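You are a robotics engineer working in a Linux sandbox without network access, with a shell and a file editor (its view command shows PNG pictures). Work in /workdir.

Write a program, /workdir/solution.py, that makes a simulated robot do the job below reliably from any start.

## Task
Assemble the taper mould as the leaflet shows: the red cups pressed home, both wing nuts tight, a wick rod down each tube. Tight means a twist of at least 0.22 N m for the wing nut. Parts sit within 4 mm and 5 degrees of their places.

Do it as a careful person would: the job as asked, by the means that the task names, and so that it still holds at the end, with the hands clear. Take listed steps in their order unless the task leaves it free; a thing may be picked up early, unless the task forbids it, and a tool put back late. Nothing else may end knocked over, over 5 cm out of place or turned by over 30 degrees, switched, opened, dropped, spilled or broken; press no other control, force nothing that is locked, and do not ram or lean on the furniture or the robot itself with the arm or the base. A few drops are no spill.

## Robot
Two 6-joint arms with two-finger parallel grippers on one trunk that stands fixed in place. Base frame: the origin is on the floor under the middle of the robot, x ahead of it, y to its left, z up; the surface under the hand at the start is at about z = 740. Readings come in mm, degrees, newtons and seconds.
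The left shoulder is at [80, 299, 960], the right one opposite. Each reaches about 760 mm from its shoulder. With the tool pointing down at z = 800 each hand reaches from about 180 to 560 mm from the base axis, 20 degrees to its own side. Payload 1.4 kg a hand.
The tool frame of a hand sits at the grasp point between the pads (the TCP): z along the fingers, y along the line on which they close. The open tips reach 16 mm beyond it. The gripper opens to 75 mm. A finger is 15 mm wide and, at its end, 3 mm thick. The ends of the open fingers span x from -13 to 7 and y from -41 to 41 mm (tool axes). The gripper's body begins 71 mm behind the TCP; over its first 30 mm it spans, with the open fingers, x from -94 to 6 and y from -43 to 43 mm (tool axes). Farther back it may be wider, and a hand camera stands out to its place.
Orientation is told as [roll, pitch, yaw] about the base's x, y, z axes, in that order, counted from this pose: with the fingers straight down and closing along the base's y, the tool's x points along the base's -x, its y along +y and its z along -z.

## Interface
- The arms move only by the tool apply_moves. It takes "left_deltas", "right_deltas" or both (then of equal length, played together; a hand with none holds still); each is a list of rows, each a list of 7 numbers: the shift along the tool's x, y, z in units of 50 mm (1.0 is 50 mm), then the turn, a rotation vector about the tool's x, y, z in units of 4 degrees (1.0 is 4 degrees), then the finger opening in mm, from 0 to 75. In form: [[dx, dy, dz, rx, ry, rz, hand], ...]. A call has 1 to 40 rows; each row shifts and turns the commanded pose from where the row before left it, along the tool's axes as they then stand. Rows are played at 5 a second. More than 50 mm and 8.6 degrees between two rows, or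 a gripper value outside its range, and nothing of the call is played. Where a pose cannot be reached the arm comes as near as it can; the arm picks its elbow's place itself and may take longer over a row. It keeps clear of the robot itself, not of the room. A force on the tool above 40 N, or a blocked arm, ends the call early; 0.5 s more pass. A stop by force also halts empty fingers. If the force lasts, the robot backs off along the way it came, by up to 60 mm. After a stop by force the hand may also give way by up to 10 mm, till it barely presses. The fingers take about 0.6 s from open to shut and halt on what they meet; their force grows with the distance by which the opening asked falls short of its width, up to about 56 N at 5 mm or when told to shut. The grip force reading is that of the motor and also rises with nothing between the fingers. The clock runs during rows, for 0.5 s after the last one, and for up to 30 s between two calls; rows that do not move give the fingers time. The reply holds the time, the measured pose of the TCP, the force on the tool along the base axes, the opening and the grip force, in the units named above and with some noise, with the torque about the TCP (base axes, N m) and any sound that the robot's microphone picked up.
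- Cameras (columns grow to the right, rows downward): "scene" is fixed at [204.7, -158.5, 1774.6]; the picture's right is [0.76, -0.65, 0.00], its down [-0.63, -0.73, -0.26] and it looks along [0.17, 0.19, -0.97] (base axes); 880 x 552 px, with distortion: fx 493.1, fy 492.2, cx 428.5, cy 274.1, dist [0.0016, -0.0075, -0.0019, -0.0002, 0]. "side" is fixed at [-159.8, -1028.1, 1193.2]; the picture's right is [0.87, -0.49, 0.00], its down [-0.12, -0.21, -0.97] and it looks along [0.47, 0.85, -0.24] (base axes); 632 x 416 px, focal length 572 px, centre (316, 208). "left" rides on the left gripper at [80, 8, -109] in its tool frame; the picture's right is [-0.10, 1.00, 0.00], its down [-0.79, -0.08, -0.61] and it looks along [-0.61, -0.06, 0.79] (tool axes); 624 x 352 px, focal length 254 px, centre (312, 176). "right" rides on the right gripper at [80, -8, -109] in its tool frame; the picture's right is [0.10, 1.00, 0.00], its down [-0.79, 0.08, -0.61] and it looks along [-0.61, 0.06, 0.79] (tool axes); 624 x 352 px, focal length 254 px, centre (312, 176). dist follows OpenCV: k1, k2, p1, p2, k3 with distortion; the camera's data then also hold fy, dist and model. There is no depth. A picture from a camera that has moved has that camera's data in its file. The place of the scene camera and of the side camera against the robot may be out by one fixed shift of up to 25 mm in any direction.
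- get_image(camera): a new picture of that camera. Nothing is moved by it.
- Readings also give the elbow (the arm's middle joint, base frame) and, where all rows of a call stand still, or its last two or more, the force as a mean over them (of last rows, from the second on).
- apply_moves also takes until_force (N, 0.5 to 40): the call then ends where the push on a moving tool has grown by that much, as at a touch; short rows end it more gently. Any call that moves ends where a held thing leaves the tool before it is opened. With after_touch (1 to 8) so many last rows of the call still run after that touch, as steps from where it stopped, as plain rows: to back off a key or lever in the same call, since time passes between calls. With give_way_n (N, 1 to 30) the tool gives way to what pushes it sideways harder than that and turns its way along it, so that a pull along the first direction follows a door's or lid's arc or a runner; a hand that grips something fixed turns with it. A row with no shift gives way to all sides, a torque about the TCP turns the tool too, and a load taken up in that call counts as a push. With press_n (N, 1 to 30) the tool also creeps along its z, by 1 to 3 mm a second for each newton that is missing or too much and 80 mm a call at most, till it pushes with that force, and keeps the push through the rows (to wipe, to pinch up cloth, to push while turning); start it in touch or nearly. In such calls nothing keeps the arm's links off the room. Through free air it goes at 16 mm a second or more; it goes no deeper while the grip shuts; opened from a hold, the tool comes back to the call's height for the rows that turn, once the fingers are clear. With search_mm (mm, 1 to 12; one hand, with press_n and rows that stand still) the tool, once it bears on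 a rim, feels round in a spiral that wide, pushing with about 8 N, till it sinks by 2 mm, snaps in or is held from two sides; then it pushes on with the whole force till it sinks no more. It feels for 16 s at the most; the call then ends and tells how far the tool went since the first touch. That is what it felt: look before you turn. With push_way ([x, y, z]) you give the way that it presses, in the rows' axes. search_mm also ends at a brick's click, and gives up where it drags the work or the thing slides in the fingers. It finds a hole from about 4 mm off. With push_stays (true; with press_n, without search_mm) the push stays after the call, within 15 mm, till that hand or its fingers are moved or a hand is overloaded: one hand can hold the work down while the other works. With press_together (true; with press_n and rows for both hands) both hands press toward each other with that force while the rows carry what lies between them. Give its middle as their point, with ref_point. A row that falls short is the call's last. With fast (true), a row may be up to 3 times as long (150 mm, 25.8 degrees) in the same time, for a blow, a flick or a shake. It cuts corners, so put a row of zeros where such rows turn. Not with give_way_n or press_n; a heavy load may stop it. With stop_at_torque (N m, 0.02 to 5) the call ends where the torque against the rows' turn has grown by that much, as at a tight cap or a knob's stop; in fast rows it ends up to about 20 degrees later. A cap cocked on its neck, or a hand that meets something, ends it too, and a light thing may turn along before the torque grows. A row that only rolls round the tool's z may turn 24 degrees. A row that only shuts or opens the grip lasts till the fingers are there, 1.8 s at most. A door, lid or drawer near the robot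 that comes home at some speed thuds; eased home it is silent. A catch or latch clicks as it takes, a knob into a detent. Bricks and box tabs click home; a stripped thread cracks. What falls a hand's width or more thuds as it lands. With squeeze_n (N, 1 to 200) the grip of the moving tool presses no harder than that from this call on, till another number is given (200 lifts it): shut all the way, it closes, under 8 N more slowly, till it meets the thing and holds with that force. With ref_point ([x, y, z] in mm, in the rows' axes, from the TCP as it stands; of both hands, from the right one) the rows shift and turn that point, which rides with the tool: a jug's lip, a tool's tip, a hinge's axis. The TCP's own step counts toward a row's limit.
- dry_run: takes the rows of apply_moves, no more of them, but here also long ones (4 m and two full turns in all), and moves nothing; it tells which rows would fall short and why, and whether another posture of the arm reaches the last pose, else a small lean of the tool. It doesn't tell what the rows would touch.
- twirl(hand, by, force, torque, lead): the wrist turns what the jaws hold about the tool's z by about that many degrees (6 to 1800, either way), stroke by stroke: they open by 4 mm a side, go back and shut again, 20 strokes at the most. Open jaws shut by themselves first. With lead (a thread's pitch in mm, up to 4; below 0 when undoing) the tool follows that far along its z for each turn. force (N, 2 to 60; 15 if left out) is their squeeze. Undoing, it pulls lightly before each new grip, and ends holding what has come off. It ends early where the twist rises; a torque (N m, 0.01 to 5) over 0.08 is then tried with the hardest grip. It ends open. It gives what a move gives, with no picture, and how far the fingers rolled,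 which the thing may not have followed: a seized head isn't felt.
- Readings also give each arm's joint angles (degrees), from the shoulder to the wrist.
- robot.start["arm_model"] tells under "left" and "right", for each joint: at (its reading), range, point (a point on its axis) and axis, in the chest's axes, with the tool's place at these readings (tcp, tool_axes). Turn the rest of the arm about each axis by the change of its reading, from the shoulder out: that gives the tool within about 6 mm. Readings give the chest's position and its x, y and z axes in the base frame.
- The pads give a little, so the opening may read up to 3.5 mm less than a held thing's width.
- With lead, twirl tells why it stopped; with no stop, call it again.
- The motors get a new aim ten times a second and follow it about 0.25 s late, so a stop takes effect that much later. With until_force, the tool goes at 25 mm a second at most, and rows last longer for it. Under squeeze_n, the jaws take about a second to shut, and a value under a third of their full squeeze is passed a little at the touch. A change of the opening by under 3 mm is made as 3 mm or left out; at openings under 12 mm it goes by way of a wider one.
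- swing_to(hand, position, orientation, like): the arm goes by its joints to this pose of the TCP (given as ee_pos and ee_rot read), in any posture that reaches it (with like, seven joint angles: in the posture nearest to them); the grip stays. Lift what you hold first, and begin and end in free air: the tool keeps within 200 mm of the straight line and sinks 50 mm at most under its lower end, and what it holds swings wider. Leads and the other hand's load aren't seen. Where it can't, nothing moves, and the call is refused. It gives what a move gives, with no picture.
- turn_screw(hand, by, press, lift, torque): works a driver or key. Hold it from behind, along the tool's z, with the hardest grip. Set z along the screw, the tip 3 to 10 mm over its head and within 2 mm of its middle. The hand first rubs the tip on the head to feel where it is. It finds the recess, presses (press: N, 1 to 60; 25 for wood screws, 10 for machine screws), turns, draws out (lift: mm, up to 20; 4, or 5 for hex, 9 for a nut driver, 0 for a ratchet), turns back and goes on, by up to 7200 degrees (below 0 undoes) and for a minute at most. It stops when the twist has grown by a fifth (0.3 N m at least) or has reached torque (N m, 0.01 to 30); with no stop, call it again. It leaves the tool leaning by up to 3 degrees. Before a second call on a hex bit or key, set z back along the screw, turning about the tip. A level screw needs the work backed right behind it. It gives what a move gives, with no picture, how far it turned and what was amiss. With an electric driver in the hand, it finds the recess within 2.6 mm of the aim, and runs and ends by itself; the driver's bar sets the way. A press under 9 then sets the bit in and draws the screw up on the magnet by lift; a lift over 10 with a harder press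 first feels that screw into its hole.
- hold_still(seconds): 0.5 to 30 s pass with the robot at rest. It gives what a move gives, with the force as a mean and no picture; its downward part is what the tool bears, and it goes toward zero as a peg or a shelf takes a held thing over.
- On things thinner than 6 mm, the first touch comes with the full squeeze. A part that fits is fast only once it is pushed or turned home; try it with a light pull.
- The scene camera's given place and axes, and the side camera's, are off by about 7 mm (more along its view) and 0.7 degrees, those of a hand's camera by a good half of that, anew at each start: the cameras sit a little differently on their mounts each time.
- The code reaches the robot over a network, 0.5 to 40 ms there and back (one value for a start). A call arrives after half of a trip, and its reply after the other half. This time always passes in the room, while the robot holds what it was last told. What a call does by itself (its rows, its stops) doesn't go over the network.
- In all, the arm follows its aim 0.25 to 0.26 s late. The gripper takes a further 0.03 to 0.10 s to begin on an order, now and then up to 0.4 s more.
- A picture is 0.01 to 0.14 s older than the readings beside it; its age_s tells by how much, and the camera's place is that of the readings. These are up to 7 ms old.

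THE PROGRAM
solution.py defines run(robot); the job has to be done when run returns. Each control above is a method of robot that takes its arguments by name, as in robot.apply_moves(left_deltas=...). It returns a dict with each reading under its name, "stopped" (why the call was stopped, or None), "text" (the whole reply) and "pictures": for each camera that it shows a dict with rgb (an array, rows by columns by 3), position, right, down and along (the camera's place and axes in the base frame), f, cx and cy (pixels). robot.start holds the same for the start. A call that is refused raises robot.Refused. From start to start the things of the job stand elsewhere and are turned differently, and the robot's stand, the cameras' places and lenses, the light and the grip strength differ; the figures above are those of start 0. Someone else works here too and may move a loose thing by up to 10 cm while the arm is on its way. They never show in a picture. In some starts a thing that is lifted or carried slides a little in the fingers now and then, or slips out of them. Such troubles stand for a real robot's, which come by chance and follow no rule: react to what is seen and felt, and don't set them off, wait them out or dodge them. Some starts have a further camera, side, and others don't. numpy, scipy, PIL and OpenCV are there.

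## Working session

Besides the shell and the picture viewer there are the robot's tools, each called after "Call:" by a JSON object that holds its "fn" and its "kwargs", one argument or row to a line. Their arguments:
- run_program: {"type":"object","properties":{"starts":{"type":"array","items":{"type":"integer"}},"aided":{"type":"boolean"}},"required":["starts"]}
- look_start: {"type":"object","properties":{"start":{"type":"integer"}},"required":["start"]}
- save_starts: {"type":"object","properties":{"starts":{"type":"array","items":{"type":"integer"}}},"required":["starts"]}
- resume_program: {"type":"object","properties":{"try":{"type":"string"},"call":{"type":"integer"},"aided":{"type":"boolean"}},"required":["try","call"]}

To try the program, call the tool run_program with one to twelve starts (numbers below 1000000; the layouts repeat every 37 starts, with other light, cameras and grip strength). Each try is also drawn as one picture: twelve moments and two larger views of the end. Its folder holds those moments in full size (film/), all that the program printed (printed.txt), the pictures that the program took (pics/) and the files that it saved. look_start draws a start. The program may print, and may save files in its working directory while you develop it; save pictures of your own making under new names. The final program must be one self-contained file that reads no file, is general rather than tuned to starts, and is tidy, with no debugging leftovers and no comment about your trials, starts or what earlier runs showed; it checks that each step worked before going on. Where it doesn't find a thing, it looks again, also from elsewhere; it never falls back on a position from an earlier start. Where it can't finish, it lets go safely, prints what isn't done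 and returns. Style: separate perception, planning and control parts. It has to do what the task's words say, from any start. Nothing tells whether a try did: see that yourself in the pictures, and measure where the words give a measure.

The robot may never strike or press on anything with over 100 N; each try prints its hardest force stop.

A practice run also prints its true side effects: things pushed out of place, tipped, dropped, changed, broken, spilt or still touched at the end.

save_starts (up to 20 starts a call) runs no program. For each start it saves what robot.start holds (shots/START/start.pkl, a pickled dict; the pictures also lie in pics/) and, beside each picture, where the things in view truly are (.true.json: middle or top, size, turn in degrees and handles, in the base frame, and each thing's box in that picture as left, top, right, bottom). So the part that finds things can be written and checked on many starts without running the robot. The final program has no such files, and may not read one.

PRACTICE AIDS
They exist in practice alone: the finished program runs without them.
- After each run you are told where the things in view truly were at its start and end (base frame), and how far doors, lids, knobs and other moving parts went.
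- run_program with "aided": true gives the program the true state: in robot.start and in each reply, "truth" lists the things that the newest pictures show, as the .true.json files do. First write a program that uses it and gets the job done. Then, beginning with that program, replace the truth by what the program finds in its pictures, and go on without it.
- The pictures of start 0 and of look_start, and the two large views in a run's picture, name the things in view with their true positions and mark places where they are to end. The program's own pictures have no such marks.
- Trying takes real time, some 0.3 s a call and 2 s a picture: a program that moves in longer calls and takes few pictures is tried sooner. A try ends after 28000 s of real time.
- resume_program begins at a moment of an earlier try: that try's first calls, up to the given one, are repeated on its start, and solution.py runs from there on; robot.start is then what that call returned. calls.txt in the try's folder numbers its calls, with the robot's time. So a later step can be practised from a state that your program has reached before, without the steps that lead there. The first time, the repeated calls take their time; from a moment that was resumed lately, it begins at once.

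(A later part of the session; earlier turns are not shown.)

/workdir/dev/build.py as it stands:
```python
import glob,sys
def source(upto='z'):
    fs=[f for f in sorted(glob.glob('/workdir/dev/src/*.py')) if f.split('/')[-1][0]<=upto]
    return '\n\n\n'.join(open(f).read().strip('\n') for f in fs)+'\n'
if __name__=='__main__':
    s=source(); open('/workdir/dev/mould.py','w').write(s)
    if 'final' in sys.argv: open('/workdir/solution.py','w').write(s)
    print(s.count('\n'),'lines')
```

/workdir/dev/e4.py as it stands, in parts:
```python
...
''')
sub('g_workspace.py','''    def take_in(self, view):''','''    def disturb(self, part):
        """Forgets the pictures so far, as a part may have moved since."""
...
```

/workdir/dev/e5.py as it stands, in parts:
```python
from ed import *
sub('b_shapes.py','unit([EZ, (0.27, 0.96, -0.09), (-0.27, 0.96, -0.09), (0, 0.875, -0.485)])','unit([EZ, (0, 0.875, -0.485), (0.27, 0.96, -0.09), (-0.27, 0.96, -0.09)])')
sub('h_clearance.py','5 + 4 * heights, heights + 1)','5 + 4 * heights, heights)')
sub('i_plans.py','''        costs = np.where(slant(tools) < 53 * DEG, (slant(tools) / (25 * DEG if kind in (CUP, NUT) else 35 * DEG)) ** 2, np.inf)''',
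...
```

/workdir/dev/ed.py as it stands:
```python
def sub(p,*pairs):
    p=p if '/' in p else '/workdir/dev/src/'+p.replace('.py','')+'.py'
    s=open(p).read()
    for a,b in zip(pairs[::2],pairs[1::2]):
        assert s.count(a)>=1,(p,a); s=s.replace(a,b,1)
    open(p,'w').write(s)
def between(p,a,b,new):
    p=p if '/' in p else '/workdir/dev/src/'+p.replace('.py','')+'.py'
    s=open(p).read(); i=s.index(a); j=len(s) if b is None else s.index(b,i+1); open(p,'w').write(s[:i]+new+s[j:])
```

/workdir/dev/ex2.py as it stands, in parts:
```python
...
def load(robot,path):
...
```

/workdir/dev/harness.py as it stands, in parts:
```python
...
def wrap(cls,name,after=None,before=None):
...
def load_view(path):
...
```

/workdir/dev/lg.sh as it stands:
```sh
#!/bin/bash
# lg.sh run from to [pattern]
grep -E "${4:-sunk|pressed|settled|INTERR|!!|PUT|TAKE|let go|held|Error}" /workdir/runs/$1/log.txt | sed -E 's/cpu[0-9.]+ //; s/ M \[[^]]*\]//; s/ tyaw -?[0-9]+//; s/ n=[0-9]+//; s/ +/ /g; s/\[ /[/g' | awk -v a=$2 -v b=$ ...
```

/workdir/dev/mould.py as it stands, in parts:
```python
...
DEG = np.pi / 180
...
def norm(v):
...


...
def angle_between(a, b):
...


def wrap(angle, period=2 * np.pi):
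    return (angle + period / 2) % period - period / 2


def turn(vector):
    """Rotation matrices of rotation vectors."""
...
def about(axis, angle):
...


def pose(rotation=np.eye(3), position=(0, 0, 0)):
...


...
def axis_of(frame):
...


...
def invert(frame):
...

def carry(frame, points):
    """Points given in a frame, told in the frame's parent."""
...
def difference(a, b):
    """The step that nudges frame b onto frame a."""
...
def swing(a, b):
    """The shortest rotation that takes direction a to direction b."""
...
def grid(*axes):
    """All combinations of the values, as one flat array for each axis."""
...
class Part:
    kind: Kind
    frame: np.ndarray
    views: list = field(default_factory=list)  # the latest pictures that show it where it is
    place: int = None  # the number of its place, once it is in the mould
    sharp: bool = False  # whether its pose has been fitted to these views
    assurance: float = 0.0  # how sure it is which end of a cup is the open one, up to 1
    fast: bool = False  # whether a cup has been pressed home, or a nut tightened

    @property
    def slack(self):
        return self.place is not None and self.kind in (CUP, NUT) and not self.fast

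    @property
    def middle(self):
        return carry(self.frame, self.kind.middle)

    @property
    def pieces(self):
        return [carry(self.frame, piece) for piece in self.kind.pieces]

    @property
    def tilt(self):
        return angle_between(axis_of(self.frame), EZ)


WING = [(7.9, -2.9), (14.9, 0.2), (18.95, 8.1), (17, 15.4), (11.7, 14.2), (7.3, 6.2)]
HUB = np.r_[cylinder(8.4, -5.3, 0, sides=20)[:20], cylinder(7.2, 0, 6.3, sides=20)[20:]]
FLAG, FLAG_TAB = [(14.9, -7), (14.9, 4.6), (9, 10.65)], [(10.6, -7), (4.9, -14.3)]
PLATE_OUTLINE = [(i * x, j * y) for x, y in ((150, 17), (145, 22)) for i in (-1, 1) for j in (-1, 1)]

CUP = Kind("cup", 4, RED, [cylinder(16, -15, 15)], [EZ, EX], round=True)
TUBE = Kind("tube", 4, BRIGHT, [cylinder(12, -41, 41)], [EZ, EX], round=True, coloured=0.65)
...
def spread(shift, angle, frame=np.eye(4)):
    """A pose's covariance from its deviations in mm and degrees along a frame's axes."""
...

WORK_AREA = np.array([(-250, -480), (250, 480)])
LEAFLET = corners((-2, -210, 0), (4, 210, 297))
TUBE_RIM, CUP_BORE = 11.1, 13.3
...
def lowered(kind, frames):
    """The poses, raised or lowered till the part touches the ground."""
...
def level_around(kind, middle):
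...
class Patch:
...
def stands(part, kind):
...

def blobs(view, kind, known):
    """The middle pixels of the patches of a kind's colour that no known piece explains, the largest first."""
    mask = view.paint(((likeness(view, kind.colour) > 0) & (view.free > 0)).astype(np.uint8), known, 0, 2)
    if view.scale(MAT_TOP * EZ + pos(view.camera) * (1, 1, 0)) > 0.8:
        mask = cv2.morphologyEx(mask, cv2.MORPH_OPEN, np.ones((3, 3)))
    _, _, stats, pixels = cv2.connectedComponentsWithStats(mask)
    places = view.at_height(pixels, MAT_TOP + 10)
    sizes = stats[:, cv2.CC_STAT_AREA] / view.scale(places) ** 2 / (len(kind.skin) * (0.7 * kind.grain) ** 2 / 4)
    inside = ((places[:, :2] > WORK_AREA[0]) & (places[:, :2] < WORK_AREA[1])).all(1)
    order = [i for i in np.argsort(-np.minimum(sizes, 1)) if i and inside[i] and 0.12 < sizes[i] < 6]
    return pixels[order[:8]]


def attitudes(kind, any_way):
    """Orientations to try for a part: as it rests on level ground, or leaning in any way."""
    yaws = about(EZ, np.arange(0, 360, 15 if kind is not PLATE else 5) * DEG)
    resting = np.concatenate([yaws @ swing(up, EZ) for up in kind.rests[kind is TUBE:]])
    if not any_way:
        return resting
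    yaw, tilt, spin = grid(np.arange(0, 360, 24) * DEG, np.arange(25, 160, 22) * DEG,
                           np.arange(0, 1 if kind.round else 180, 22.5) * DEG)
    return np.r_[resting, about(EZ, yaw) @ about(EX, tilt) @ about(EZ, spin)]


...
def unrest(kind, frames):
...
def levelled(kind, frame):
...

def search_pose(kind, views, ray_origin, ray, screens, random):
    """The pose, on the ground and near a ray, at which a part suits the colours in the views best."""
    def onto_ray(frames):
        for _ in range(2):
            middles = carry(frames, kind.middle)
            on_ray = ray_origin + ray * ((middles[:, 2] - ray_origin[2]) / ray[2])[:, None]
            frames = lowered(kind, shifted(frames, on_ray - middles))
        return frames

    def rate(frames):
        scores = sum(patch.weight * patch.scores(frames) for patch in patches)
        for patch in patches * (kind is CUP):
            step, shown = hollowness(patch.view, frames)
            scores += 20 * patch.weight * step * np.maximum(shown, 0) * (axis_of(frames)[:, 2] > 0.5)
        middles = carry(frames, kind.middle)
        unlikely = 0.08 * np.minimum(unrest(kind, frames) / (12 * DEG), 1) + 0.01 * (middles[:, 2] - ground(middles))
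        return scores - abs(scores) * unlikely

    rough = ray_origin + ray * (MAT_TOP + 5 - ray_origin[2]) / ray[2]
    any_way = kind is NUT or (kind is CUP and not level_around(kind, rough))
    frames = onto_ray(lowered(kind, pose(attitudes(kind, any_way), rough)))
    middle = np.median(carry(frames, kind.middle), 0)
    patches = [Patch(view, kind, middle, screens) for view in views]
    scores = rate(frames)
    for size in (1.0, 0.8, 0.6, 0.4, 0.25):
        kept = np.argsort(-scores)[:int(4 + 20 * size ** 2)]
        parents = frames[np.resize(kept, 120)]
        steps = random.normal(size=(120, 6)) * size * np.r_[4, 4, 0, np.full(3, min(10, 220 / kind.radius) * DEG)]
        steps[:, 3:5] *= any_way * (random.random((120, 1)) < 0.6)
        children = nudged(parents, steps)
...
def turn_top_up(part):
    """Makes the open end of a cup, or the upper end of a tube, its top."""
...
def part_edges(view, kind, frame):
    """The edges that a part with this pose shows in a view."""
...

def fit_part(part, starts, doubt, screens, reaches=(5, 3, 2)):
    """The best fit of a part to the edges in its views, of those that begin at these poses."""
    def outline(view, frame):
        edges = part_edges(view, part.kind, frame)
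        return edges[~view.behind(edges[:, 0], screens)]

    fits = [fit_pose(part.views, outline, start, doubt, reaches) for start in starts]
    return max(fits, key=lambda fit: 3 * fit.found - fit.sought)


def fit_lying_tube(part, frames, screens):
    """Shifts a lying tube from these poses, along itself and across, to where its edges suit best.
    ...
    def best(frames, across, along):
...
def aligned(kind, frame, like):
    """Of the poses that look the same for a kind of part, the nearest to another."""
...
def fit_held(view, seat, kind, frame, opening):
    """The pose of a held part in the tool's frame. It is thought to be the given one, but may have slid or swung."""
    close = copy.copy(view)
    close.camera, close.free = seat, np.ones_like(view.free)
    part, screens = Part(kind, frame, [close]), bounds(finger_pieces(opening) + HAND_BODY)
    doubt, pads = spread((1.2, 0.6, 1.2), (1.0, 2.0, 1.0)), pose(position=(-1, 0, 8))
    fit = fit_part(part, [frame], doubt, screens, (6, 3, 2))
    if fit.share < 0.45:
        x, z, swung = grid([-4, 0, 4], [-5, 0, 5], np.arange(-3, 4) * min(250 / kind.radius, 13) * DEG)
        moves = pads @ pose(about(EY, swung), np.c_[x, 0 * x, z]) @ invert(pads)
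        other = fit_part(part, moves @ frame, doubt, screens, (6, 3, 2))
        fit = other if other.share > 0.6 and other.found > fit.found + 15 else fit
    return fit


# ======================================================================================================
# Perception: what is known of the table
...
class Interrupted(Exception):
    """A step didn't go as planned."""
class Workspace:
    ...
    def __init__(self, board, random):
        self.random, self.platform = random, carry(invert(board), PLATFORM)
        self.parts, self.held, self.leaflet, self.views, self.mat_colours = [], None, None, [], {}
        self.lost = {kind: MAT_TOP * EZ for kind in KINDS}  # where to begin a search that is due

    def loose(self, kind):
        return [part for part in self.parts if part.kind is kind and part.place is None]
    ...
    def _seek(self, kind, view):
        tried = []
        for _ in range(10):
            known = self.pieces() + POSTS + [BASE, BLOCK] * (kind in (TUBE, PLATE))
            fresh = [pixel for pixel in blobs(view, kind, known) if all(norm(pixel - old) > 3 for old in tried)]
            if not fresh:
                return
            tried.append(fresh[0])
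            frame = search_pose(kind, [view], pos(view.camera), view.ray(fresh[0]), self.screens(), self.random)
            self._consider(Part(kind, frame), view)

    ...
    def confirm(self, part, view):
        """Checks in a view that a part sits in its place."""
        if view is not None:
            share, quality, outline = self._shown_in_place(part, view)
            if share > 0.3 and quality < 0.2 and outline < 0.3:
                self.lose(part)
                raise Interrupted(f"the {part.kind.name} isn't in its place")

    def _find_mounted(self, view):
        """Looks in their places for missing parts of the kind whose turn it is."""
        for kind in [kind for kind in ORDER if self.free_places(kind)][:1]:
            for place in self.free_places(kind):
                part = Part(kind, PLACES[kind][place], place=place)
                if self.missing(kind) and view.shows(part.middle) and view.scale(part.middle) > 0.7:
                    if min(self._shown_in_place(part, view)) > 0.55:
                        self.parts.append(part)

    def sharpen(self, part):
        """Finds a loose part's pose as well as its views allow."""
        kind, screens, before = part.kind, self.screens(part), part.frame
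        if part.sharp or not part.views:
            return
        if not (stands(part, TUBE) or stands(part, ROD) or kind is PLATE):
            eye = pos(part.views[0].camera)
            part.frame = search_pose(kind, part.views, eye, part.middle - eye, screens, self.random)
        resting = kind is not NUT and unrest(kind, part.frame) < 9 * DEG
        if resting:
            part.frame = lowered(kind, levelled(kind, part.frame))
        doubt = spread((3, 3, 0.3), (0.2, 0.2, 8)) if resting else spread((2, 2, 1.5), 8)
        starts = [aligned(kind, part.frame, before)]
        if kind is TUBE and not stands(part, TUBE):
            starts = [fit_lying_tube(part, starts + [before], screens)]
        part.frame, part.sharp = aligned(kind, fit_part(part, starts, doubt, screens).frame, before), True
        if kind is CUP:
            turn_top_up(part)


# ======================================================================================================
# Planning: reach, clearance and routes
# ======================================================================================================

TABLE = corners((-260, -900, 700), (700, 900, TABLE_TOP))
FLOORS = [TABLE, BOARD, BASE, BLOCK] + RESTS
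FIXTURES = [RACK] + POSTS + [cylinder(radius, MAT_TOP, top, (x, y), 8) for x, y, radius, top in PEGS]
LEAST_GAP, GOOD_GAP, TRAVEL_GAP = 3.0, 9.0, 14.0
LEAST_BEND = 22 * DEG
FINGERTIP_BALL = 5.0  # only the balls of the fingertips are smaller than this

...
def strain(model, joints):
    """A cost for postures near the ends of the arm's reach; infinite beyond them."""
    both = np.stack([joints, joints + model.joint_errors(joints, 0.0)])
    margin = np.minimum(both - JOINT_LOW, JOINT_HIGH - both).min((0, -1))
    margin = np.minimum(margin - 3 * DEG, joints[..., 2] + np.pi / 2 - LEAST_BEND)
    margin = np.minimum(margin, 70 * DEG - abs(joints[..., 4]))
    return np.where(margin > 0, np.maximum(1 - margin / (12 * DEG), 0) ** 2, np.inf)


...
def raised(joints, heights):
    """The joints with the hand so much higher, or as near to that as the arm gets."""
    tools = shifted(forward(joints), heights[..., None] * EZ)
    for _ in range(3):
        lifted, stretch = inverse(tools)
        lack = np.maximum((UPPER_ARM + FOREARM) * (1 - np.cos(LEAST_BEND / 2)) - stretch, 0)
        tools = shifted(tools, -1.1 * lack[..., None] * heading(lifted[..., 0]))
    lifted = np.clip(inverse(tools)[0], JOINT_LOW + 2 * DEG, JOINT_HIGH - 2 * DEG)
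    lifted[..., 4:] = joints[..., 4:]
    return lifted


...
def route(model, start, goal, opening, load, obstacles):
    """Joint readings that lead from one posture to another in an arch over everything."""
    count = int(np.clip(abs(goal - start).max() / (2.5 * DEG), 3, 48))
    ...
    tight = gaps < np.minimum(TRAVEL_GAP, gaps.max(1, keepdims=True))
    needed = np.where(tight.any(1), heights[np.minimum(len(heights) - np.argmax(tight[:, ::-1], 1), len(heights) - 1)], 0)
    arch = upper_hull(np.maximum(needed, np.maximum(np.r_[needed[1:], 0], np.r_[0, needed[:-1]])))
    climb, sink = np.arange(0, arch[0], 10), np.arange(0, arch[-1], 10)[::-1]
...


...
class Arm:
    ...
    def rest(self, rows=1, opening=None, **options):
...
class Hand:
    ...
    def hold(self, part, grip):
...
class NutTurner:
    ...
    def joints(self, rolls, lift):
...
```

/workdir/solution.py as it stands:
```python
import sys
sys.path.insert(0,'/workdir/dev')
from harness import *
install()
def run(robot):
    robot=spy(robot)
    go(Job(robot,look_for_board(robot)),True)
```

```bash
cd /workdir/dev; for r in 112 114 119; do echo == $r; n=$(grep -E 'TAKE .* nut' ../runs/025_start$r/log.txt | head -1 | awk '{print $1}'); W=150 ./lg.sh 025_start$r $n 2000 'INTERR|!!|PUT|TAKE|let go|revised|took|TURN|SEARCH' | head -42; done
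```

```text
== 112
 360 787 TAKE right nut [-3.3 -233.6 759.8] tilt 120 err [-0.3 0.4 -0.2] ttilt 119 cost 23.3 slant 0 open 54
 362 792 revised nut [-3.1 -233.9 759.5] tilt 121 err [-0.1 0.1 -0.5] ttilt 119
 364 794 revised nut [-3.5 -233.8 759.6] tilt 119 err [-0.5 0.2 -0.4] ttilt 119
 369 805 took tcp [-5.8 -234.5 768.2] sl 0 F [-0.9 0. 1. ] w 36.9 g 22
 371 807 PUT None cost 23.7 [-118.7 -27.8 764.2] slant 1
 376 817 let go nut [-120.8 -30.6 762.2] tilt 119 err [0.2 -0.6 2.2] ttilt 119 tcp [-122.1 -32.3 770.3] sl 1 F [-1.3 -1.8 0.2] w 47.9 g 0
 377 818 TAKE right nut [-120.8 -30.6 759.9] tilt 119 err [0.2 -0.6 -0.1] ttilt 119 cost 14.2 slant 48 open 54
 379 822 revised nut [-121. -31.3 760. ] tilt 124 err [-0. -1.3 0. ] ttilt 119
 381 824 revised nut [-120.3 -29.6 758.8] tilt 123 err [0.7 0.4 -1.2] ttilt 119
 386 835 took tcp [-125.5 -38.4 766.7] sl 49 F [-1.1 0.7 1.7] w 36.9 g 21
 388 837 PUT None cost 13.9 [-121.1 -28.9 761.9] slant 41
 393 849 let go nut [-120.4 -30.1 765.4] tilt 32 err [3.6 -4.1 2.4] ttilt 0 tcp [-126.1 -23.9 777.8] sl 41 F [0.2 0.1 0.7] w 47.9 g 0
 395 857 TAKE left nut [-121.2 -29.3 763.4] tilt 0 err [2.8 -3.3 0.4] ttilt 0 cost 1.2 slant 8 open 54
 397 863 INTERR Trying again: the part lies otherwise than it seemed.
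 399 866 TAKE left nut [-122.6 -27.7 759.8] tilt 128 err [1.4 -1.7 -3.2] ttilt 0 cost 24.2 slant 8 open 54
 401 867 INTERR Trying again: the part lies otherwise than it seemed.
 403 870 TAKE left nut [-123.3 -26.5 762. ] tilt 2 err [0.7 -0.5 -1. ] ttilt 0 cost 1.2 slant 5 open 54
 405 872 revised nut [-123.3 -26.4 762.2] tilt 2 err [0.7 -0.4 -0.8] ttilt 0
 407 874 revised nut [-123.6 -26.3 763.1] tilt 2 err [0.4 -0.3 0.1] ttilt 0
 412 885 took tcp [-123.9 -24.7 774. ] sl 6 F [-0.9 0.4 1.1] w 36.9 g 22
 414 887 PUT 1 cost 0.1 [0. 132. 866.] slant 8
 424 904 let go nut [0.4 132.4 870. ] tilt 0 err [0.4 0.4 -1. ] ttilt 0 tcp [-1.7 132.7 880.9] sl 8 F [0. -0.2 -0.8] w 47.9 g 0
 426 906 TURN left lean 2 cost 0.6
 481 1128 !! stopped in row 6 (left hand): the torque grew by the amount asked; the commanded pose is now the measured one
 492 1143 TAKE right nut [102.1 -234.4 759.3] tilt 121 err [0.1 -0.4 -0.7] ttilt 119 cost 27.6 slant 24 open 39
 494 1148 revised nut [102.8 -234.7 758.8] tilt 121 err [0.8 -0.7 -1.2] ttilt 119
 496 1150 revised nut [102.9 -234.6 758.7] tilt 121 err [0.9 -0.6 -1.3] ttilt 119
 502 1162 INTERR Trying again: the fingers shut to 16.0 mm on the wing nut.
 504 1165 SEARCH wing nut
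 506 1170 TAKE right nut [102.2 -231.1 759.9] tilt 119 err [0.2 -0.1 -0.1] ttilt 119 cost 26.1 slant 24 open 39
 508 1176 revised nut [102.2 -231.7 759.4] tilt 120 err [0.2 -0.7 -0.6] ttilt 119
 510 1177 revised nut [101.9 -231.5 759.9] tilt 121 err [-0.1 -0.5 -0.1] ttilt 119
 516 1190 INTERR Trying again: the fingers shut to 10.8 mm on the wing nut.
 518 1193 TAKE right nut [149.3 -442.8 757.6] tilt 65 cost 15.6 slant 27 open 50
 522 1197 INTERR Trying again: the part isn't where it was.
 524 1200 TAKE right nut [44.1 -244.9 763.6] tilt 7 cost 12.9 slant 27 open 53
 528 1205 INTERR Trying again: the part isn't where it was.
 530 1208 TAKE right nut [108.9 -228.1 758.4] tilt 92 err [3.9 -0.1 -1.6] ttilt 95 cost 26.6 slant 24 open 37
 532 1210 revised nut [105.7 -228.5 758.9] tilt 98 err [0.7 -0.5 -1.1] ttilt 95
 534 1212 revised nut [104.2 -228.2 760.6] tilt 97 err [-0.8 -0.2 0.6] ttilt 95
 540 1224 INTERR Trying again: the fingers shut to 11.6 mm on the wing nut.
 542 1227 TAKE right nut [98.8 -376.9 766.2] tilt 43 cost 18.5 slant 12 open 45
== 114
 483 1001 TAKE right nut [125.1 -212. 759.4] tilt 121 err [0.1 -0. -0.6] ttilt 119 cost 16.2 slant 44 open 54
 485 1006 revised nut [125.4 -212.2 759.3] tilt 123 err [0.4 -0.2 -0.7] ttilt 119
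 487 1007 revised nut [124.9 -211.6 759.7] tilt 121 err [-0.1 0.4 -0.3] ttilt 119
 492 1019 took tcp [117.9 -214.9 769.4] sl 43 F [-1.4 0.1 0.6] w 36.9 g 26
 494 1020 PUT None cost 15.5 [-121.2 31.2 762.3] slant 41
 499 1033 let go nut [-120.3 29.2 766.7] tilt 37 err [4.7 -5.8 3.7] ttilt 0 tcp [-126.1 35.3 775.3] sl 41 F [-0.2 -1.2 0.4] w 47.7 g 0
 501 1042 TAKE left nut [-121.2 30.1 763.4] tilt 0 err [3.8 -4.9 0.4] ttilt 0 cost 1.6 slant 15 open 54
 503 1047 INTERR Trying again: the part lies otherwise than it seemed.
 505 1050 TAKE left nut [-123.6 32.8 760.2] tilt 111 err [1.4 -2.2 -2.8] ttilt 0 cost 23.9 slant 8 open 54
 507 1052 INTERR Trying again: the part lies otherwise than it seemed.
 509 1055 TAKE left nut [-124.6 34.2 762.2] tilt 2 err [0.4 -0.8 -0.8] ttilt 0 cost 1.6 slant 13 open 54
 511 1056 revised nut [-124.6 34.1 762.1] tilt 2 err [0.4 -0.9 -0.9] ttilt 0
 513 1058 revised nut [-124.5 34.1 762. ] tilt 2 err [0.5 -0.9 -1. ] ttilt 0
 518 1070 took tcp [-124.8 34.8 769.9] sl 13 F [-1.5 0.2 -0.2] w 36.6 g 26
 520 1072 PUT 1 cost 0.4 [0. 132. 866.] slant 14
 530 1089 let go nut [0.8 133.2 869.6] tilt 0 err [0.8 1.2 -1.4] ttilt 0 tcp [0. 133.6 877.5] sl 14 F [0.2 -0.2 1.2] w 47.7 g 0
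 532 1090 TURN left lean 4 cost 1.1
 591 1338 !! stopped in row 5 (left hand): the torque grew by the amount asked; the commanded pose is now the measured one
 602 1353 TAKE right nut [26. -197.4 759.7] tilt 119 err [0. -0.4 -0.3] ttilt 119 cost 25.7 slant 0 open 39
 604 1358 revised nut [26. -197.4 759.7] tilt 118 err [0. -0.4 -0.3] ttilt 119
 606 1359 revised nut [26.1 -196.7 759.9] tilt 113 err [0.1 0.3 -0.1] ttilt 119
 611 1370 INTERR Trying again: the fingers shut to 16.5 mm on the wing nut.
 613 1372 SEARCH wing nut
 615 1377 TAKE right nut [25. -198.6 760.2] tilt 100 err [-0. 0.4 0.2] ttilt 119 cost 15.8 slant 48 open 51
 617 1382 INTERR Trying again: the part lies otherwise than it seemed.
 619 1385 TAKE right nut [24.5 -197.9 759.8] tilt 121 err [-0.5 1.1 -0.2] ttilt 119 cost 26.1 slant 0 open 39
 621 1389 revised nut [24.3 -198.2 759.9] tilt 118 err [-0.7 0.8 -0.1] ttilt 119
 623 1390 revised nut [24.6 -198.4 759.9] tilt 118 err [-0.4 0.6 -0.1] ttilt 119
 628 1401 INTERR Trying again: the fingers shut to 15.9 mm on the wing nut.
 630 1404 TAKE right nut [-1.5 -478.2 757.7] tilt 71 cost 26.8 slant 16 open 44
 632 1407 INTERR Trying again: the part isn't where it was.
 634 1410 TAKE right nut [23.3 -202.1 760.2] tilt 119 err [-0.7 -1.1 0.2] ttilt 119 cost 25.6 slant 12 open 39
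 636 1414 revised nut [23.9 -200.8 759.8] tilt 118 err [-0.1 0.2 -0.2] ttilt 119
 638 1415 revised nut [23.9 -200.8 760. ] tilt 120 err [-0.1 0.2 0. ] ttilt 119
 644 1428 INTERR Trying again: the fingers shut to 14.4 mm on the wing nut.
 646 1430 SEARCH wing nut
 648 1435 TAKE right nut [26.3 -203.1 760.2] tilt 98 err [0.3 -0.1 0.2] ttilt 95 cost 21.1 slant 48 open 49
 650 1440 revised nut [25.9 -202.5 760.3] tilt 96 err [-0.1 0.5 0.3] ttilt 95
 652 1442 revised nut [26.1 -202.5 760.1] tilt 95 err [0.1 0.5 0.1] ttilt 95
 657 1454 took tcp [26.2 -205. 768. ] sl 48 F [-0.8 -0.5 0.7] w 30.6 g 21
 659 1455 PUT None cost 19.7 [-121.4 31.1 768. ] slant 25
 660 1461 !! stopped in row 20 (right hand): the held thing left the tool; the commanded pose is now the measured one heard: thud
== 119
 373 781 TAKE right nut [57.1 -394.1 748.7] tilt 84 err [-4.9 1.9 1.7] ttilt 119 cost 18.8 slant 17 open 51
 375 788 INTERR Trying again: the part lies otherwise than it seemed.
 377 792 TAKE right nut [-17.4 -209.3 760.3] tilt 118 err [-0.4 0.7 0.3] ttilt 119 cost 26.9 slant 36 open 39
 379 797 revised nut [-17.4 -209.4 760.1] tilt 117 err [-0.4 0.6 0.1] ttilt 119
 381 798 revised nut [-17.2 -209.5 759.8] tilt 117 err [-0.2 0.5 -0.2] ttilt 119
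 387 812 INTERR Trying again: the fingers shut to 10.7 mm on the wing nut.
 389 815 SEARCH wing nut
 391 819 TAKE right nut [-15. -210.9 760.6] tilt 91 err [-1. 0.1 0.6] ttilt 95 cost 21.3 slant 17 open 50
 393 824 revised nut [-14.7 -210.7 760.5] tilt 91 err [-0.7 0.3 0.5] ttilt 95
 395 826 revised nut [-14.6 -210.5 759.3] tilt 92 err [-0.6 0.5 -0.7] ttilt 95
 401 840 INTERR Trying again: the fingers shut to 12.8 mm on the wing nut.
 403 843 SEARCH wing nut
 405 847 TAKE right nut [-19.9 -219.2 760.3] tilt 97 err [-0.9 -0.2 0.3] ttilt 94 cost 26.3 slant 12 open 38
 407 852 revised nut [-19.6 -219.3 760.1] tilt 96 err [-0.6 -0.3 0.1] ttilt 94
 409 854 revised nut [-19.7 -219.7 761.1] tilt 94 err [-0.7 -0.7 1.1] ttilt 94
 414 868 INTERR Trying again: the fingers shut to 12.3 mm on the wing nut.
 416 870 SEARCH wing nut
 418 874 TAKE right nut [-19.7 -222.6 760.3] tilt 96 err [0.3 0.4 0.3] ttilt 95 cost 26.6 slant 12 open 38
 420 880 revised nut [-19.8 -223.6 760.1] tilt 95 err [0.2 -0.6 0.1] ttilt 95
 422 881 revised nut [-20.1 -223.5 760.8] tilt 94 err [-0.1 -0.5 0.8] ttilt 95
 428 898 INTERR Trying again: the fingers shut to 13.0 mm on the wing nut.
 430 900 TAKE right nut [9.1 -375.2 770. ] tilt 76 cost 18.2 slant 24 open 43
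 432 905 INTERR Trying again: the part isn't where it was.
 434 909 SEARCH wing nut
 436 912 TAKE right nut [-20.1 -225.4 760.4] tilt 94 err [-1.1 0.6 0.4] ttilt 95 cost 26.8 slant 24 open 52
 438 917 revised nut [-19.2 -225.5 760.2] tilt 94 err [-0.2 0.5 0.2] ttilt 95
 440 918 revised nut [-19.2 -225.8 760. ] tilt 94 err [-0.2 0.2 0. ] ttilt 95
 445 930 took tcp [-16.3 -230.2 770.1] sl 24 F [-2.4 0.1 0.1] w 35.1 g 21
 447 931 PUT None cost 24.6 [-120.5 12.5 767. ] slant 1
 452 945 let go nut [-120.3 17. 764.4] tilt 118 err [-4.3 3. 4.4] ttilt 95 tcp [-119.4 26.3 771.7] sl 1 F [0.6 -0.6 0.5] w 46.1 g 0
 454 953 TAKE left nut [-120.6 17. 759.9] tilt 119 err [-4.6 3. -0.1] ttilt 95 cost 14.3 slant 48 open 54
 456 959 INTERR Trying again: the part lies otherwise than it seemed.
 458 962 TAKE left nut [-115.9 14.3 760.4] tilt 98 err [0.1 0.3 0.4] ttilt 95 cost 14.1 slant 40 open 53
 460 963 revised nut [-115.7 15.4 761. ] tilt 98 err [0.3 1.4 1. ] ttilt 95
 462 965 revised nut [-115.9 13.8 759.7] tilt 99 err [0.1 -0.2 -0.3] ttilt 95
 467 976 took tcp [-115.7 22.6 768.4] sl 41 F [-0.7 1.2 2.5] w 36.4 g 21
 469 978 PUT None cost 11.6 [-120.8 14.5 760.7] slant 39
 474 989 let go nut [-118.7 17.9 764.9] tilt 19 err [4.3 1.9 1.9] ttilt 0 tcp [-125. 11.9 775.1] sl 39 F [0.2 0.4 -0.4] w 47.1 g 0
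 476 998 TAKE right nut [-119.3 17.5 763.4] tilt 0 err [3.7 1.5 0.4] ttilt 0 cost 1.2 slant 8 open 54
 478 1003 revised nut [-122.5 15.9 762.9] tilt 1 err [0.5 -0.1 -0.1] ttilt 0
 480 1005 revised nut [-121.9 16.3 761.7] tilt 2 err [1.1 0.3 -1.3] ttilt 0
 485 1016 took tcp [-122.9 16.5 769.1] sl 6 F [-1. -1.4 1.7] w 36.8 g 22
```

```bash
cd /workdir/runs; for d in 02[345]_*; do [ -f $d/log.txt ] && awk -v d=$d '/TAKE/{k=$5; n[k]++} /!!.*left the tool/{s=s" "k"@"$1} END{printf "%s takes:",d; for(k in n) printf " %s %d",k,n[k]; print " | slips:",s}' $d/log.txt; done; W=170 ../dev/lg.sh 025_start114 659 760 'INTERR|!!|PUT|TAKE|let go|took|TURN|SEARCH|DONE'
```

```text
023_start117 takes: | slips: 
024_start111 takes: cup 1 | slips: 
024_start112 takes: cup 1 | slips: 
024_start113 takes: cup 1 | slips: 
024_start114 takes: cup 1 | slips: 
024_start117 takes: cup 1 | slips: 
024_start118 takes: cup 1 | slips: 
024_start119 takes: cup 1 | slips: 
024_start122 takes: cup 1 | slips: 
024_start124 takes: cup 1 | slips: 
024_start127 takes: cup 1 | slips: 
024_start145 takes: cup 1 | slips: 
024_start146 takes: cup 1 | slips: 
025_start111 takes: rod 4 nut 7 plate 1 tube 4 cup 9 | slips:  nut@349
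025_start112 takes: nut 15 plate 2 tube 4 cup 4 | slips: 
025_start113 takes: rod 6 nut 11 plate 1 tube 5 cup 4 | slips:  nut@317
025_start114 takes: nut 14 plate 1 tube 6 cup 8 | slips:  cup@225 nut@660 nut@687
025_start117 takes: rod 4 nut 11 plate 1 tube 4 cup 5 | slips: 
025_start118 takes: tube 17 cup 5 | slips: 
025_start119 takes: nut 15 plate 1 tube 4 cup 7 | slips: 
025_start122 takes: tube 6 cup 6 | slips: 
025_start124 takes: tube 3 cup 7 | slips: 
025_start127 takes: rod 6 nut 16 plate 1 tube 4 cup 6 | slips:  nut@512 rod@702
025_start145 takes: rod 5 nut 8 plate 2 tube 4 cup 4 | slips:  rod@579
025_start146 takes: rod 4 nut 15 plate 1 tube 5 cup 5 | slips:  cup@128 tube@249 nut@326 nut@364
 659 1455 PUT None cost 19.7 [-121.4 31.1 768. ] slant 25
 660 1461 !! stopped in row 20 (right hand): the held thing left the tool; the commanded pose is now the measured one heard: thud
 660 1461 INTERR Trying again: stopped in row 20 (right hand): the held thing left the tool; the commanded pose is now the measured one.
 663 1464 SEARCH wing nut
 665 1470 TAKE left nut [-114. -40.5 760.5] tilt 95 err [1. -0.5 0.5] ttilt 95 cost 12.8 slant 36 open 53
 667 1478 INTERR Trying again: the part lies otherwise than it seemed.
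 671 1490 TAKE right nut [-114.1 -39.8 760.6] tilt 94 err [0.9 0.2 0.6] ttilt 95 cost 13.9 slant 40 open 53
 673 1495 INTERR Trying again: the part lies otherwise than it seemed.
 676 1503 TAKE left nut [-114.6 -40.4 759.7] tilt 97 err [0.4 -0.4 -0.3] ttilt 95 cost 14.4 slant 36 open 53
 685 1523 took tcp [-123. -45.9 770.2] sl 37 F [-0.3 0. 1.4] w 36.3 g 21
 687 1524 !! stopped in row 4 (left hand): the held thing left the tool; the commanded pose is now the measured one
 687 1524 INTERR Trying again: stopped in row 4 (left hand): the held thing left the tool; the commanded pose is now the measured one.
 690 1528 PUT None cost 11.1 [-120.5 29.9 759.7] slant 51
 695 1543 let go nut [-119.7 30.5 762.1] tilt 10 tcp [-127.5 28.1 773. ] sl 51 F [0.4 -0.6 0.7] w 47.4 g 0
 697 1550 TAKE right nut [-120. 30.4 763.4] tilt 0 cost 1.3 slant 8 open 54
 699 1555 INTERR Trying again: the part isn't where it was.
 702 1563 NOT DONE
```

```bash
cd /workdir/dev; cp -r src src_025; python3 - <<'EOF'
from ed import *
# ---- geometry leftovers
sub('a_geometry','''def wrap(angle, period=2 * np.pi):
    return (angle + period / 2) % period - period / 2


''','')
# ---- shapes
sub('b_shapes','''    fast: bool = False  # whether a cup has been pressed home, or a nut tightened
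''','''    clarity: float = 0.0  # the share of its outline that the views show where it was fitted
    fast: bool = False  # whether a cup has been pressed home, or a nut tightened
    checked: bool = False  # whether it has been seen in its place since it was last handled
''','''        return angle_between(axis_of(self.frame), EZ)

''','''        return angle_between(axis_of(self.frame), EZ)

    def overlap(self, other):
        """The share of this part that lies inside another."""
        points = carry(invert(other.frame) @ self.frame, self.kind.skin)
        heights = [(points @ planes[:, :3].T + planes[:, 3]).max(1) for planes in map(faces, other.kind.pieces)]
        return (np.min(heights, 0) < 1).mean()

''')
# ---- parts
sub('f_parts','''WORK_AREA = np.array([(-250, -480), (250, 480)])
''','''WORK_AREA, SEARCH_AREA = np.array([(-250, -480), (250, 480)]), np.array([(-290, -600), (350, 600)])
''','def blobs(view, kind, known):','def blobs(view, kind, known, area):',
'inside = ((places[:, :2] > WORK_AREA[0]) & (places[:, :2] < WORK_AREA[1])).all(1)','inside = ((places[:, :2] > area[0]) & (places[:, :2] < area[1])).all(1)',
'''def attitudes(kind, any_way):
    """Orientations to try for a part: as it rests on level ground, or leaning in any way."""
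    yaws = about(EZ, np.arange(0, 360, 15 if kind is not PLATE else 5) * DEG)
    resting = np.concatenate([yaws @ swing(up, EZ) for up in kind.rests[kind is TUBE:]])
''','''def attitudes(kind, rests, any_way):
    """Orientations to try for a part: as it rests on level ground, or leaning in any way."""
    yaws = about(EZ, np.arange(0, 360, 15 if kind is not PLATE else 5) * DEG)
    resting = np.concatenate([yaws @ swing(up, EZ) for up in rests])
''','''def search_pose(kind, views, ray_origin, ray, screens, random):
    """The pose, on the ground and near a ray, at which a part suits the colours in the views best."""
''','''def search_pose(kind, views, ray_origin, ray, screens, random, rests=None):
    """The pose, on the ground and near a ray, at which a part suits the colours in the views best.

    With rests, only poses in which one of these directions of the part points up are tried.
    """
''','''    any_way = kind is NUT or (kind is CUP and not level_around(kind, rough))
    frames = onto_ray(lowered(kind, pose(attitudes(kind, any_way), rough)))
''','''    any_way = rests is None and (kind is NUT or (kind is CUP and not level_around(kind, rough)))
    rests = kind.rests[kind is TUBE:] if rests is None else rests
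    frames = onto_ray(lowered(kind, pose(attitudes(kind, rests, any_way), rough)))
''','''    if fit.share < 0.45:
        x, z, swung = grid([-4, 0, 4], [-5, 0, 5], np.arange(-3, 4) * min(250 / kind.radius, 13) * DEG)
        moves = pads @ pose(about(EY, swung), np.c_[x, 0 * x, z]) @ invert(pads)
        other = fit_part(part, moves @ frame, doubt, screens, (6, 3, 2))
        fit = other if other.share > 0.6 and other.found > fit.found + 15 else fit
    return fit
''','''    x, z, swung = grid([-4, 0, 4], [-5, 0, 5], np.arange(-3, 4) * min(250 / kind.radius, 13) * DEG)
    slid = frame @ pose(position=np.outer(np.arange(-9, 10) * kind.radius / 12, EZ))
    for starts in [slid] * kind.round + [pads @ pose(about(EY, swung), np.c_[x, 0 * x, z]) @ invert(pads) @ frame]:
        if fit.share < 0.45:
            other = fit_part(part, starts, doubt, screens, (6, 3, 2))
            fit = other if other.share > 0.55 and other.found > fit.found + 15 else fit
    return fit
''')
# ---- workspace
sub('g_workspace','''  # where to begin a search that is due
''','''  # where to begin a search that is due
        self.areas = {kind: WORK_AREA for kind in KINDS}
''','blobs(view, kind, known) if all(norm(pixel - old) > 3 for old in tried)]','''blobs(view, kind, known, self.areas[kind])
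                     if all(norm(pixel - old) > 3 for old in tried)]''',
'''                raise Interrupted(f"the {part.kind.name} isn't in its place")
''','''                raise Interrupted(f"the {part.kind.name} isn't in its place")
            part.checked = share > 0.3
''','''                part = Part(kind, PLACES[kind][place], place=place)
''','''                part = Part(kind, PLACES[kind][place], place=place, checked=True)
''')
between('g_workspace','    def sharpen(self, part):',None,'''    def sharpen(self, part):
        """Finds a loose part's pose as well as its views allow."""
        kind, screens, before = part.kind, self.screens(part), part.frame
        if part.sharp or not part.views:
            return
        if stands(part, ROD):
            starts, doubt = [pose(swing(axis_of(before), EZ) @ rot(before), pos(before))], spread(2, (0.2, 0.2, 10))
        else:
            starts = [before] if stands(part, TUBE) or kind is PLATE else self._likely_poses(part, screens)
            resting = kind is not NUT and unrest(kind, starts[0]) < 9 * DEG
            starts = [lowered(kind, levelled(kind, starts[0]))] if resting else starts
            doubt = spread((3, 3, 0.3), (0.2, 0.2, 8)) if resting else spread((2, 2, 1.5), 8)
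        if kind is TUBE and not stands(part, TUBE):
            starts = [fit_lying_tube(part, starts + [before], screens)]
        fit = fit_part(part, [aligned(kind, start, before) for start in starts] if kind is not CUP else starts, doubt,
                       screens)
        part.frame, part.sharp, part.clarity = aligned(kind, fit.frame, before), True, fit.found / max(fit.sought, 30)
        if kind is CUP:
            turn_top_up(part)
        self.parts = [other for other in self.parts
                      if other is part or other not in self.loose(kind) or other.overlap(part) < 0.3]

    def _likely_poses(self, part, screens):
        """The pose that suits the colours best; for a nut, also the best one for each way that it can rest."""
        eye = pos(part.views[0].camera)
        return [search_pose(part.kind, part.views, eye, part.middle - eye, screens, self.random, rests)
                for rests in [None] + [NUT.rests[:1], NUT.rests[1:2], NUT.rests[2:]] * (part.kind is NUT)]
''')
sub('g_workspace','''        fit = fit_part(part, [aligned(kind, start, before) for start in starts] if kind is not CUP else starts, doubt,
                       screens)
''','''        fit = fit_part(part, [aligned(kind, start, before) for start in starts], doubt, screens)
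''')
# ---- clearance
sub('h_clearance','FLOORS = [TABLE, BOARD, BASE, BLOCK] + RESTS','FLOORS = [TABLE, BOARD, BASE, BLOCK + 3 * EZ] + RESTS  # the fingers go down with a cup as it is pressed home',
'''LEAST_GAP, GOOD_GAP, TRAVEL_GAP = 3.0, 9.0, 14.0
LEAST_BEND = 22 * DEG
''','''LEAST_GAP, SAFE_GAP, GOOD_GAP, TRAVEL_GAP = 0.5, 3.0, 9.0, 14.0
LEAST_BEND, SAFE_BEND = 10 * DEG, 22 * DEG
LAST_RESORT = 30.0  # the cost of going below a safe gap or a safe bend of the elbow
''','''    margin = np.minimum(margin - 3 * DEG, joints[..., 2] + np.pi / 2 - LEAST_BEND)
    margin = np.minimum(margin, 70 * DEG - abs(joints[..., 4]))
    return np.where(margin > 0, np.maximum(1 - margin / (12 * DEG), 0) ** 2, np.inf)
''','''    margin, bend = np.minimum(margin - 3 * DEG, 70 * DEG - abs(joints[..., 4])), joints[..., 2] + np.pi / 2
    costs = np.maximum(1 - np.minimum(margin, bend - SAFE_BEND) / (12 * DEG), 0) ** 2 + LAST_RESORT * (bend < SAFE_BEND)
    return np.where((margin > 0) & (bend > LEAST_BEND), costs, np.inf)


def crowding(gaps):
    costs = 2 * np.maximum((GOOD_GAP - gaps) / (GOOD_GAP - SAFE_GAP), 0) ** 2 + LAST_RESORT * (gaps < SAFE_GAP)
    return np.where(gaps > LEAST_GAP, costs, np.inf)
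''','(1 - np.cos(LEAST_BEND / 2))','(1 - np.cos(SAFE_BEND / 2))',
'''    needed = np.where(tight.any(1), heights[np.minimum(len(heights) - np.argmax(tight[:, ::-1], 1), len(heights) - 1)], 0)
''','''    needed = np.minimum((tight * (heights + heights[1])).max(1), heights[-1])
''')
EOF
grep -n "aligned(" src/*.py
```

```text
src/f_parts.py:334:def aligned(kind, frame, like):
src/g_workspace.py:168:        fit = fit_part(part, [aligned(kind, start, before) for start in starts], doubt, screens)
src/g_workspace.py:169:        part.frame, part.sharp, part.clarity = aligned(kind, fit.frame, before), True, fit.found / max(fit.sought, 30)
```

```bash
cd /workdir/dev; python3 - <<'EOF'
from ed import *
sub('f_parts','''def fit_part(part, starts, doubt, screens, reaches=(5, 3, 2)):
    """The best fit of a part to the edges in its views, of those that begin at these poses."""
    def outline(view, frame):
        edges = part_edges(view, part.kind, frame)
''','''def fit_part(part, starts, doubt, screens, reaches=(5, 3, 2), squash=1.0):
    """The best fit of a part to the edges in its views, of those that begin at these poses."""
    def outline(view, frame):
        edges = part_edges(view, part.kind, frame)
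        edges[:, 0, 1] *= squash
''','''    fit = fit_part(part, [frame], doubt, screens, (6, 3, 2))
''','''    squash = min((opening + 1) / np.ptp(CUP.vertices[:, 1]), 1) if kind is CUP else 1
    fit = fit_part(part, [frame], doubt, screens, (6, 3, 2), squash)
''','other = fit_part(part, starts, doubt, screens, (6, 3, 2))','other = fit_part(part, starts, doubt, screens, (6, 3, 2), squash)')
EOF
python3 build.py; cat > t41.py <<'EOF'
"""held fits on stored views"""
from harness import *
import glob,collections
D=collections.defaultdict(list); only=sys.argv[1:]
for f in sorted(glob.glob('/workdir/runs/025_*/views/*.pkl')):
    w=pickle.load(open(f,'rb'))
    if not w.hold or w.hold[0].name.split()[-1] not in only: continue
    w=load_view(f); kind,grip=w.hold; fr=invert(grip); fit=fit_held(w,w.seat,kind,fr,w.width)
    sh=norm(carry(fit.frame,kind.vertices)-carry(fr,kind.vertices)).max(); loc=difference(invert(fr)@fit.frame,np.eye(4))
    D[kind.name].append((fit.share,sh,f.split('/')[3][9:],int(f[-7:-4]),w.width,loc/[1,1,1,DEG,DEG,DEG]))
for k,v in D.items():
    print(k,len(v),'share',np.percentile([x[0] for x in v],[5,10,25,50,75]).round(2).tolist(),'shift',np.percentile([x[1] for x in v if x[0]>.55],[25,50,75,90,95]))
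    for x in v:
        if x[1]>4.5 or x[0]<.3: print('  ',x[2],x[3],f'{x[0]:.2f} sh {x[1]:.1f} w {x[4]}',x[5])
EOF
OMP_NUM_THREADS=1 python3 t41.py cup > ../tmp/c.txt & OMP_NUM_THREADS=1 python3 t41.py tube > ../tmp/t.txt; wait; head -50 ../tmp/c.txt; head -50 ../tmp/t.txt
```

```text
2622 lines
cup 237 share [0.42, 0.49, 0.59, 0.67, 0.73] shift [1.5 2.1 3.2 4.3 4.9]
   111 31 0.76 sh 5.9 w 26.4 [ 1.6  0.1 -5.3 -0.  -1.1 -0.2]
   111 32 0.82 sh 6.0 w 26.4 [ 1.7  0.1 -5.4 -0.  -1.1 -0.2]
   111 40 0.56 sh 9.3 w 36.0 [-0.8 -3.1  5.2 -0.6  7.   6.3]
   111 53 0.56 sh 9.2 w 31.4 [ 5.  -0.4 -3.8 -0.5 -7.6  0.2]
   112 30 0.75 sh 4.5 w 26.8 [ 3.5 -0.1 -1.2  0.2 -2.3 -0.1]
   114 29 0.66 sh 10.4 w 31.5 [ 6.1 -0.4 -2.7 -0.6 10.5  0.1]
   114 34 0.58 sh 5.9 w 31.2 [ 0.1  0.2 -5.8  0.2 -0.3 -0.2]
   117 16 0.75 sh 4.8 w 26.4 [ 3.2 -0.  -1.3 -0.3 -3.6 -0. ]
   117 32 0.75 sh 5.5 w 26.5 [ 4.5 -0.2 -1.7  0.4 -2.  -0.1]
   117 36 0.22 sh 0.7 w 31.7 [-0.1 -0.  -0.2  0.3  1.4 -0. ]
   118 31 0.77 sh 4.9 w 27.3 [ 3.3 -0.1 -2.   0.1 -2.8 -0. ]
   122 45 0.71 sh 4.9 w 27.1 [ 3.   0.3 -2.1  0.1 -3.2  0. ]
   124 26 0.26 sh 1.2 w 26.7 [ 0.8  0.5 -0.3  0.3 -0.8 -0. ]
   124 42 0.79 sh 4.6 w 28.9 [-2.9 -0.1 -2.2 -0.2  2.6  0. ]
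   124 45 0.74 sh 4.8 w 26.7 [ 3.1  0.1 -1.9 -0.4 -3.1  0.2]
   127 42 0.71 sh 5.0 w 27.1 [ 3.6  0.  -2.2  0.4 -2.  -0.1]
   145 39 0.24 sh 1.3 w 27.8 [ 0.5  0.5 -0.3  0.5 -1.4 -0. ]
   146 32 0.65 sh 5.0 w 26.1 [ 1.3  0.  -3.9  0.8 -2.6 -0.2]
   146 33 0.78 sh 6.4 w 26.1 [ 2.2  0.1 -4.6  1.7 -3.  -0.3]
tube 226 share [0.3, 0.42, 0.6, 0.8, 0.92] shift [1.6 2.  2.4 3.  4. ]
   114 96 0.22 sh 1.1 w 22.5 [ 0.3 -0.   0.2  0.   1.  -0. ]
   117 66 0.24 sh 1.7 w 22.8 [ 0.9 -0.3 -1.  -0.3  0.6 -0.1]
   117 70 0.27 sh 0.7 w 22.8 [ 0.1  0.  -0.5 -0.3  0.1 -0. ]
   117 74 0.18 sh 1.1 w 22.7 [ 0.2 -0.4 -0.2 -0.8  0.7 -0.1]
   118 65 0.75 sh 31.4 w 22.4 [  0.   -0.1 -29.8   0.5   5.5  -0. ]
   118 66 0.77 sh 29.0 w 22.6 [ -1.2  -0.4 -28.5  -0.3  -2.   -0. ]
   118 67 0.09 sh 1.1 w 22.6 [ 0.1 -0.  -0.3 -0.1  1.2 -0. ]
   118 68 0.06 sh 0.4 w 22.6 [ 0.1  0.   0.3  0.  -0.2  0. ]
   118 69 0.08 sh 0.5 w 22.6 [-0.1  0.   0.   0.1 -0.5  0. ]
   118 70 0.11 sh 1.0 w 22.6 [-0.1 -0.2  0.1  0.3 -1.   0. ]
   122 53 0.69 sh 27.5 w 22.4 [  1.2  -0.1 -27.3   0.3   0.6  -0. ]
   122 54 0.70 sh 28.9 w 22.4 [  0.9   0.  -28.1   0.5   2.8  -0. ]
   122 55 0.61 sh 23.3 w 22.4 [  1.5  -0.1 -23.2   0.2  -0.   -0. ]
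   122 56 0.59 sh 19.4 w 22.4 [  1.6   0.  -19.2   0.1   0.4  -0. ]
   122 57 0.61 sh 19.4 w 22.4 [  1.5  -0.  -19.2   0.    0.5  -0. ]
   122 58 0.70 sh 19.6 w 22.4 [  1.7  -0.  -19.4   0.1   0.4   0. ]
   122 67 0.28 sh 1.1 w 22.8 [ 1.   0.  -0.1  0.1  0.  -0.1]
   122 71 0.09 sh 0.6 w 22.8 [ 0.1  0.1 -0.4 -0.1  0.3  0. ]
   127 73 0.12 sh 0.7 w 22.8 [ 0.2  0.  -0.5 -0.1  0.3  0. ]
```

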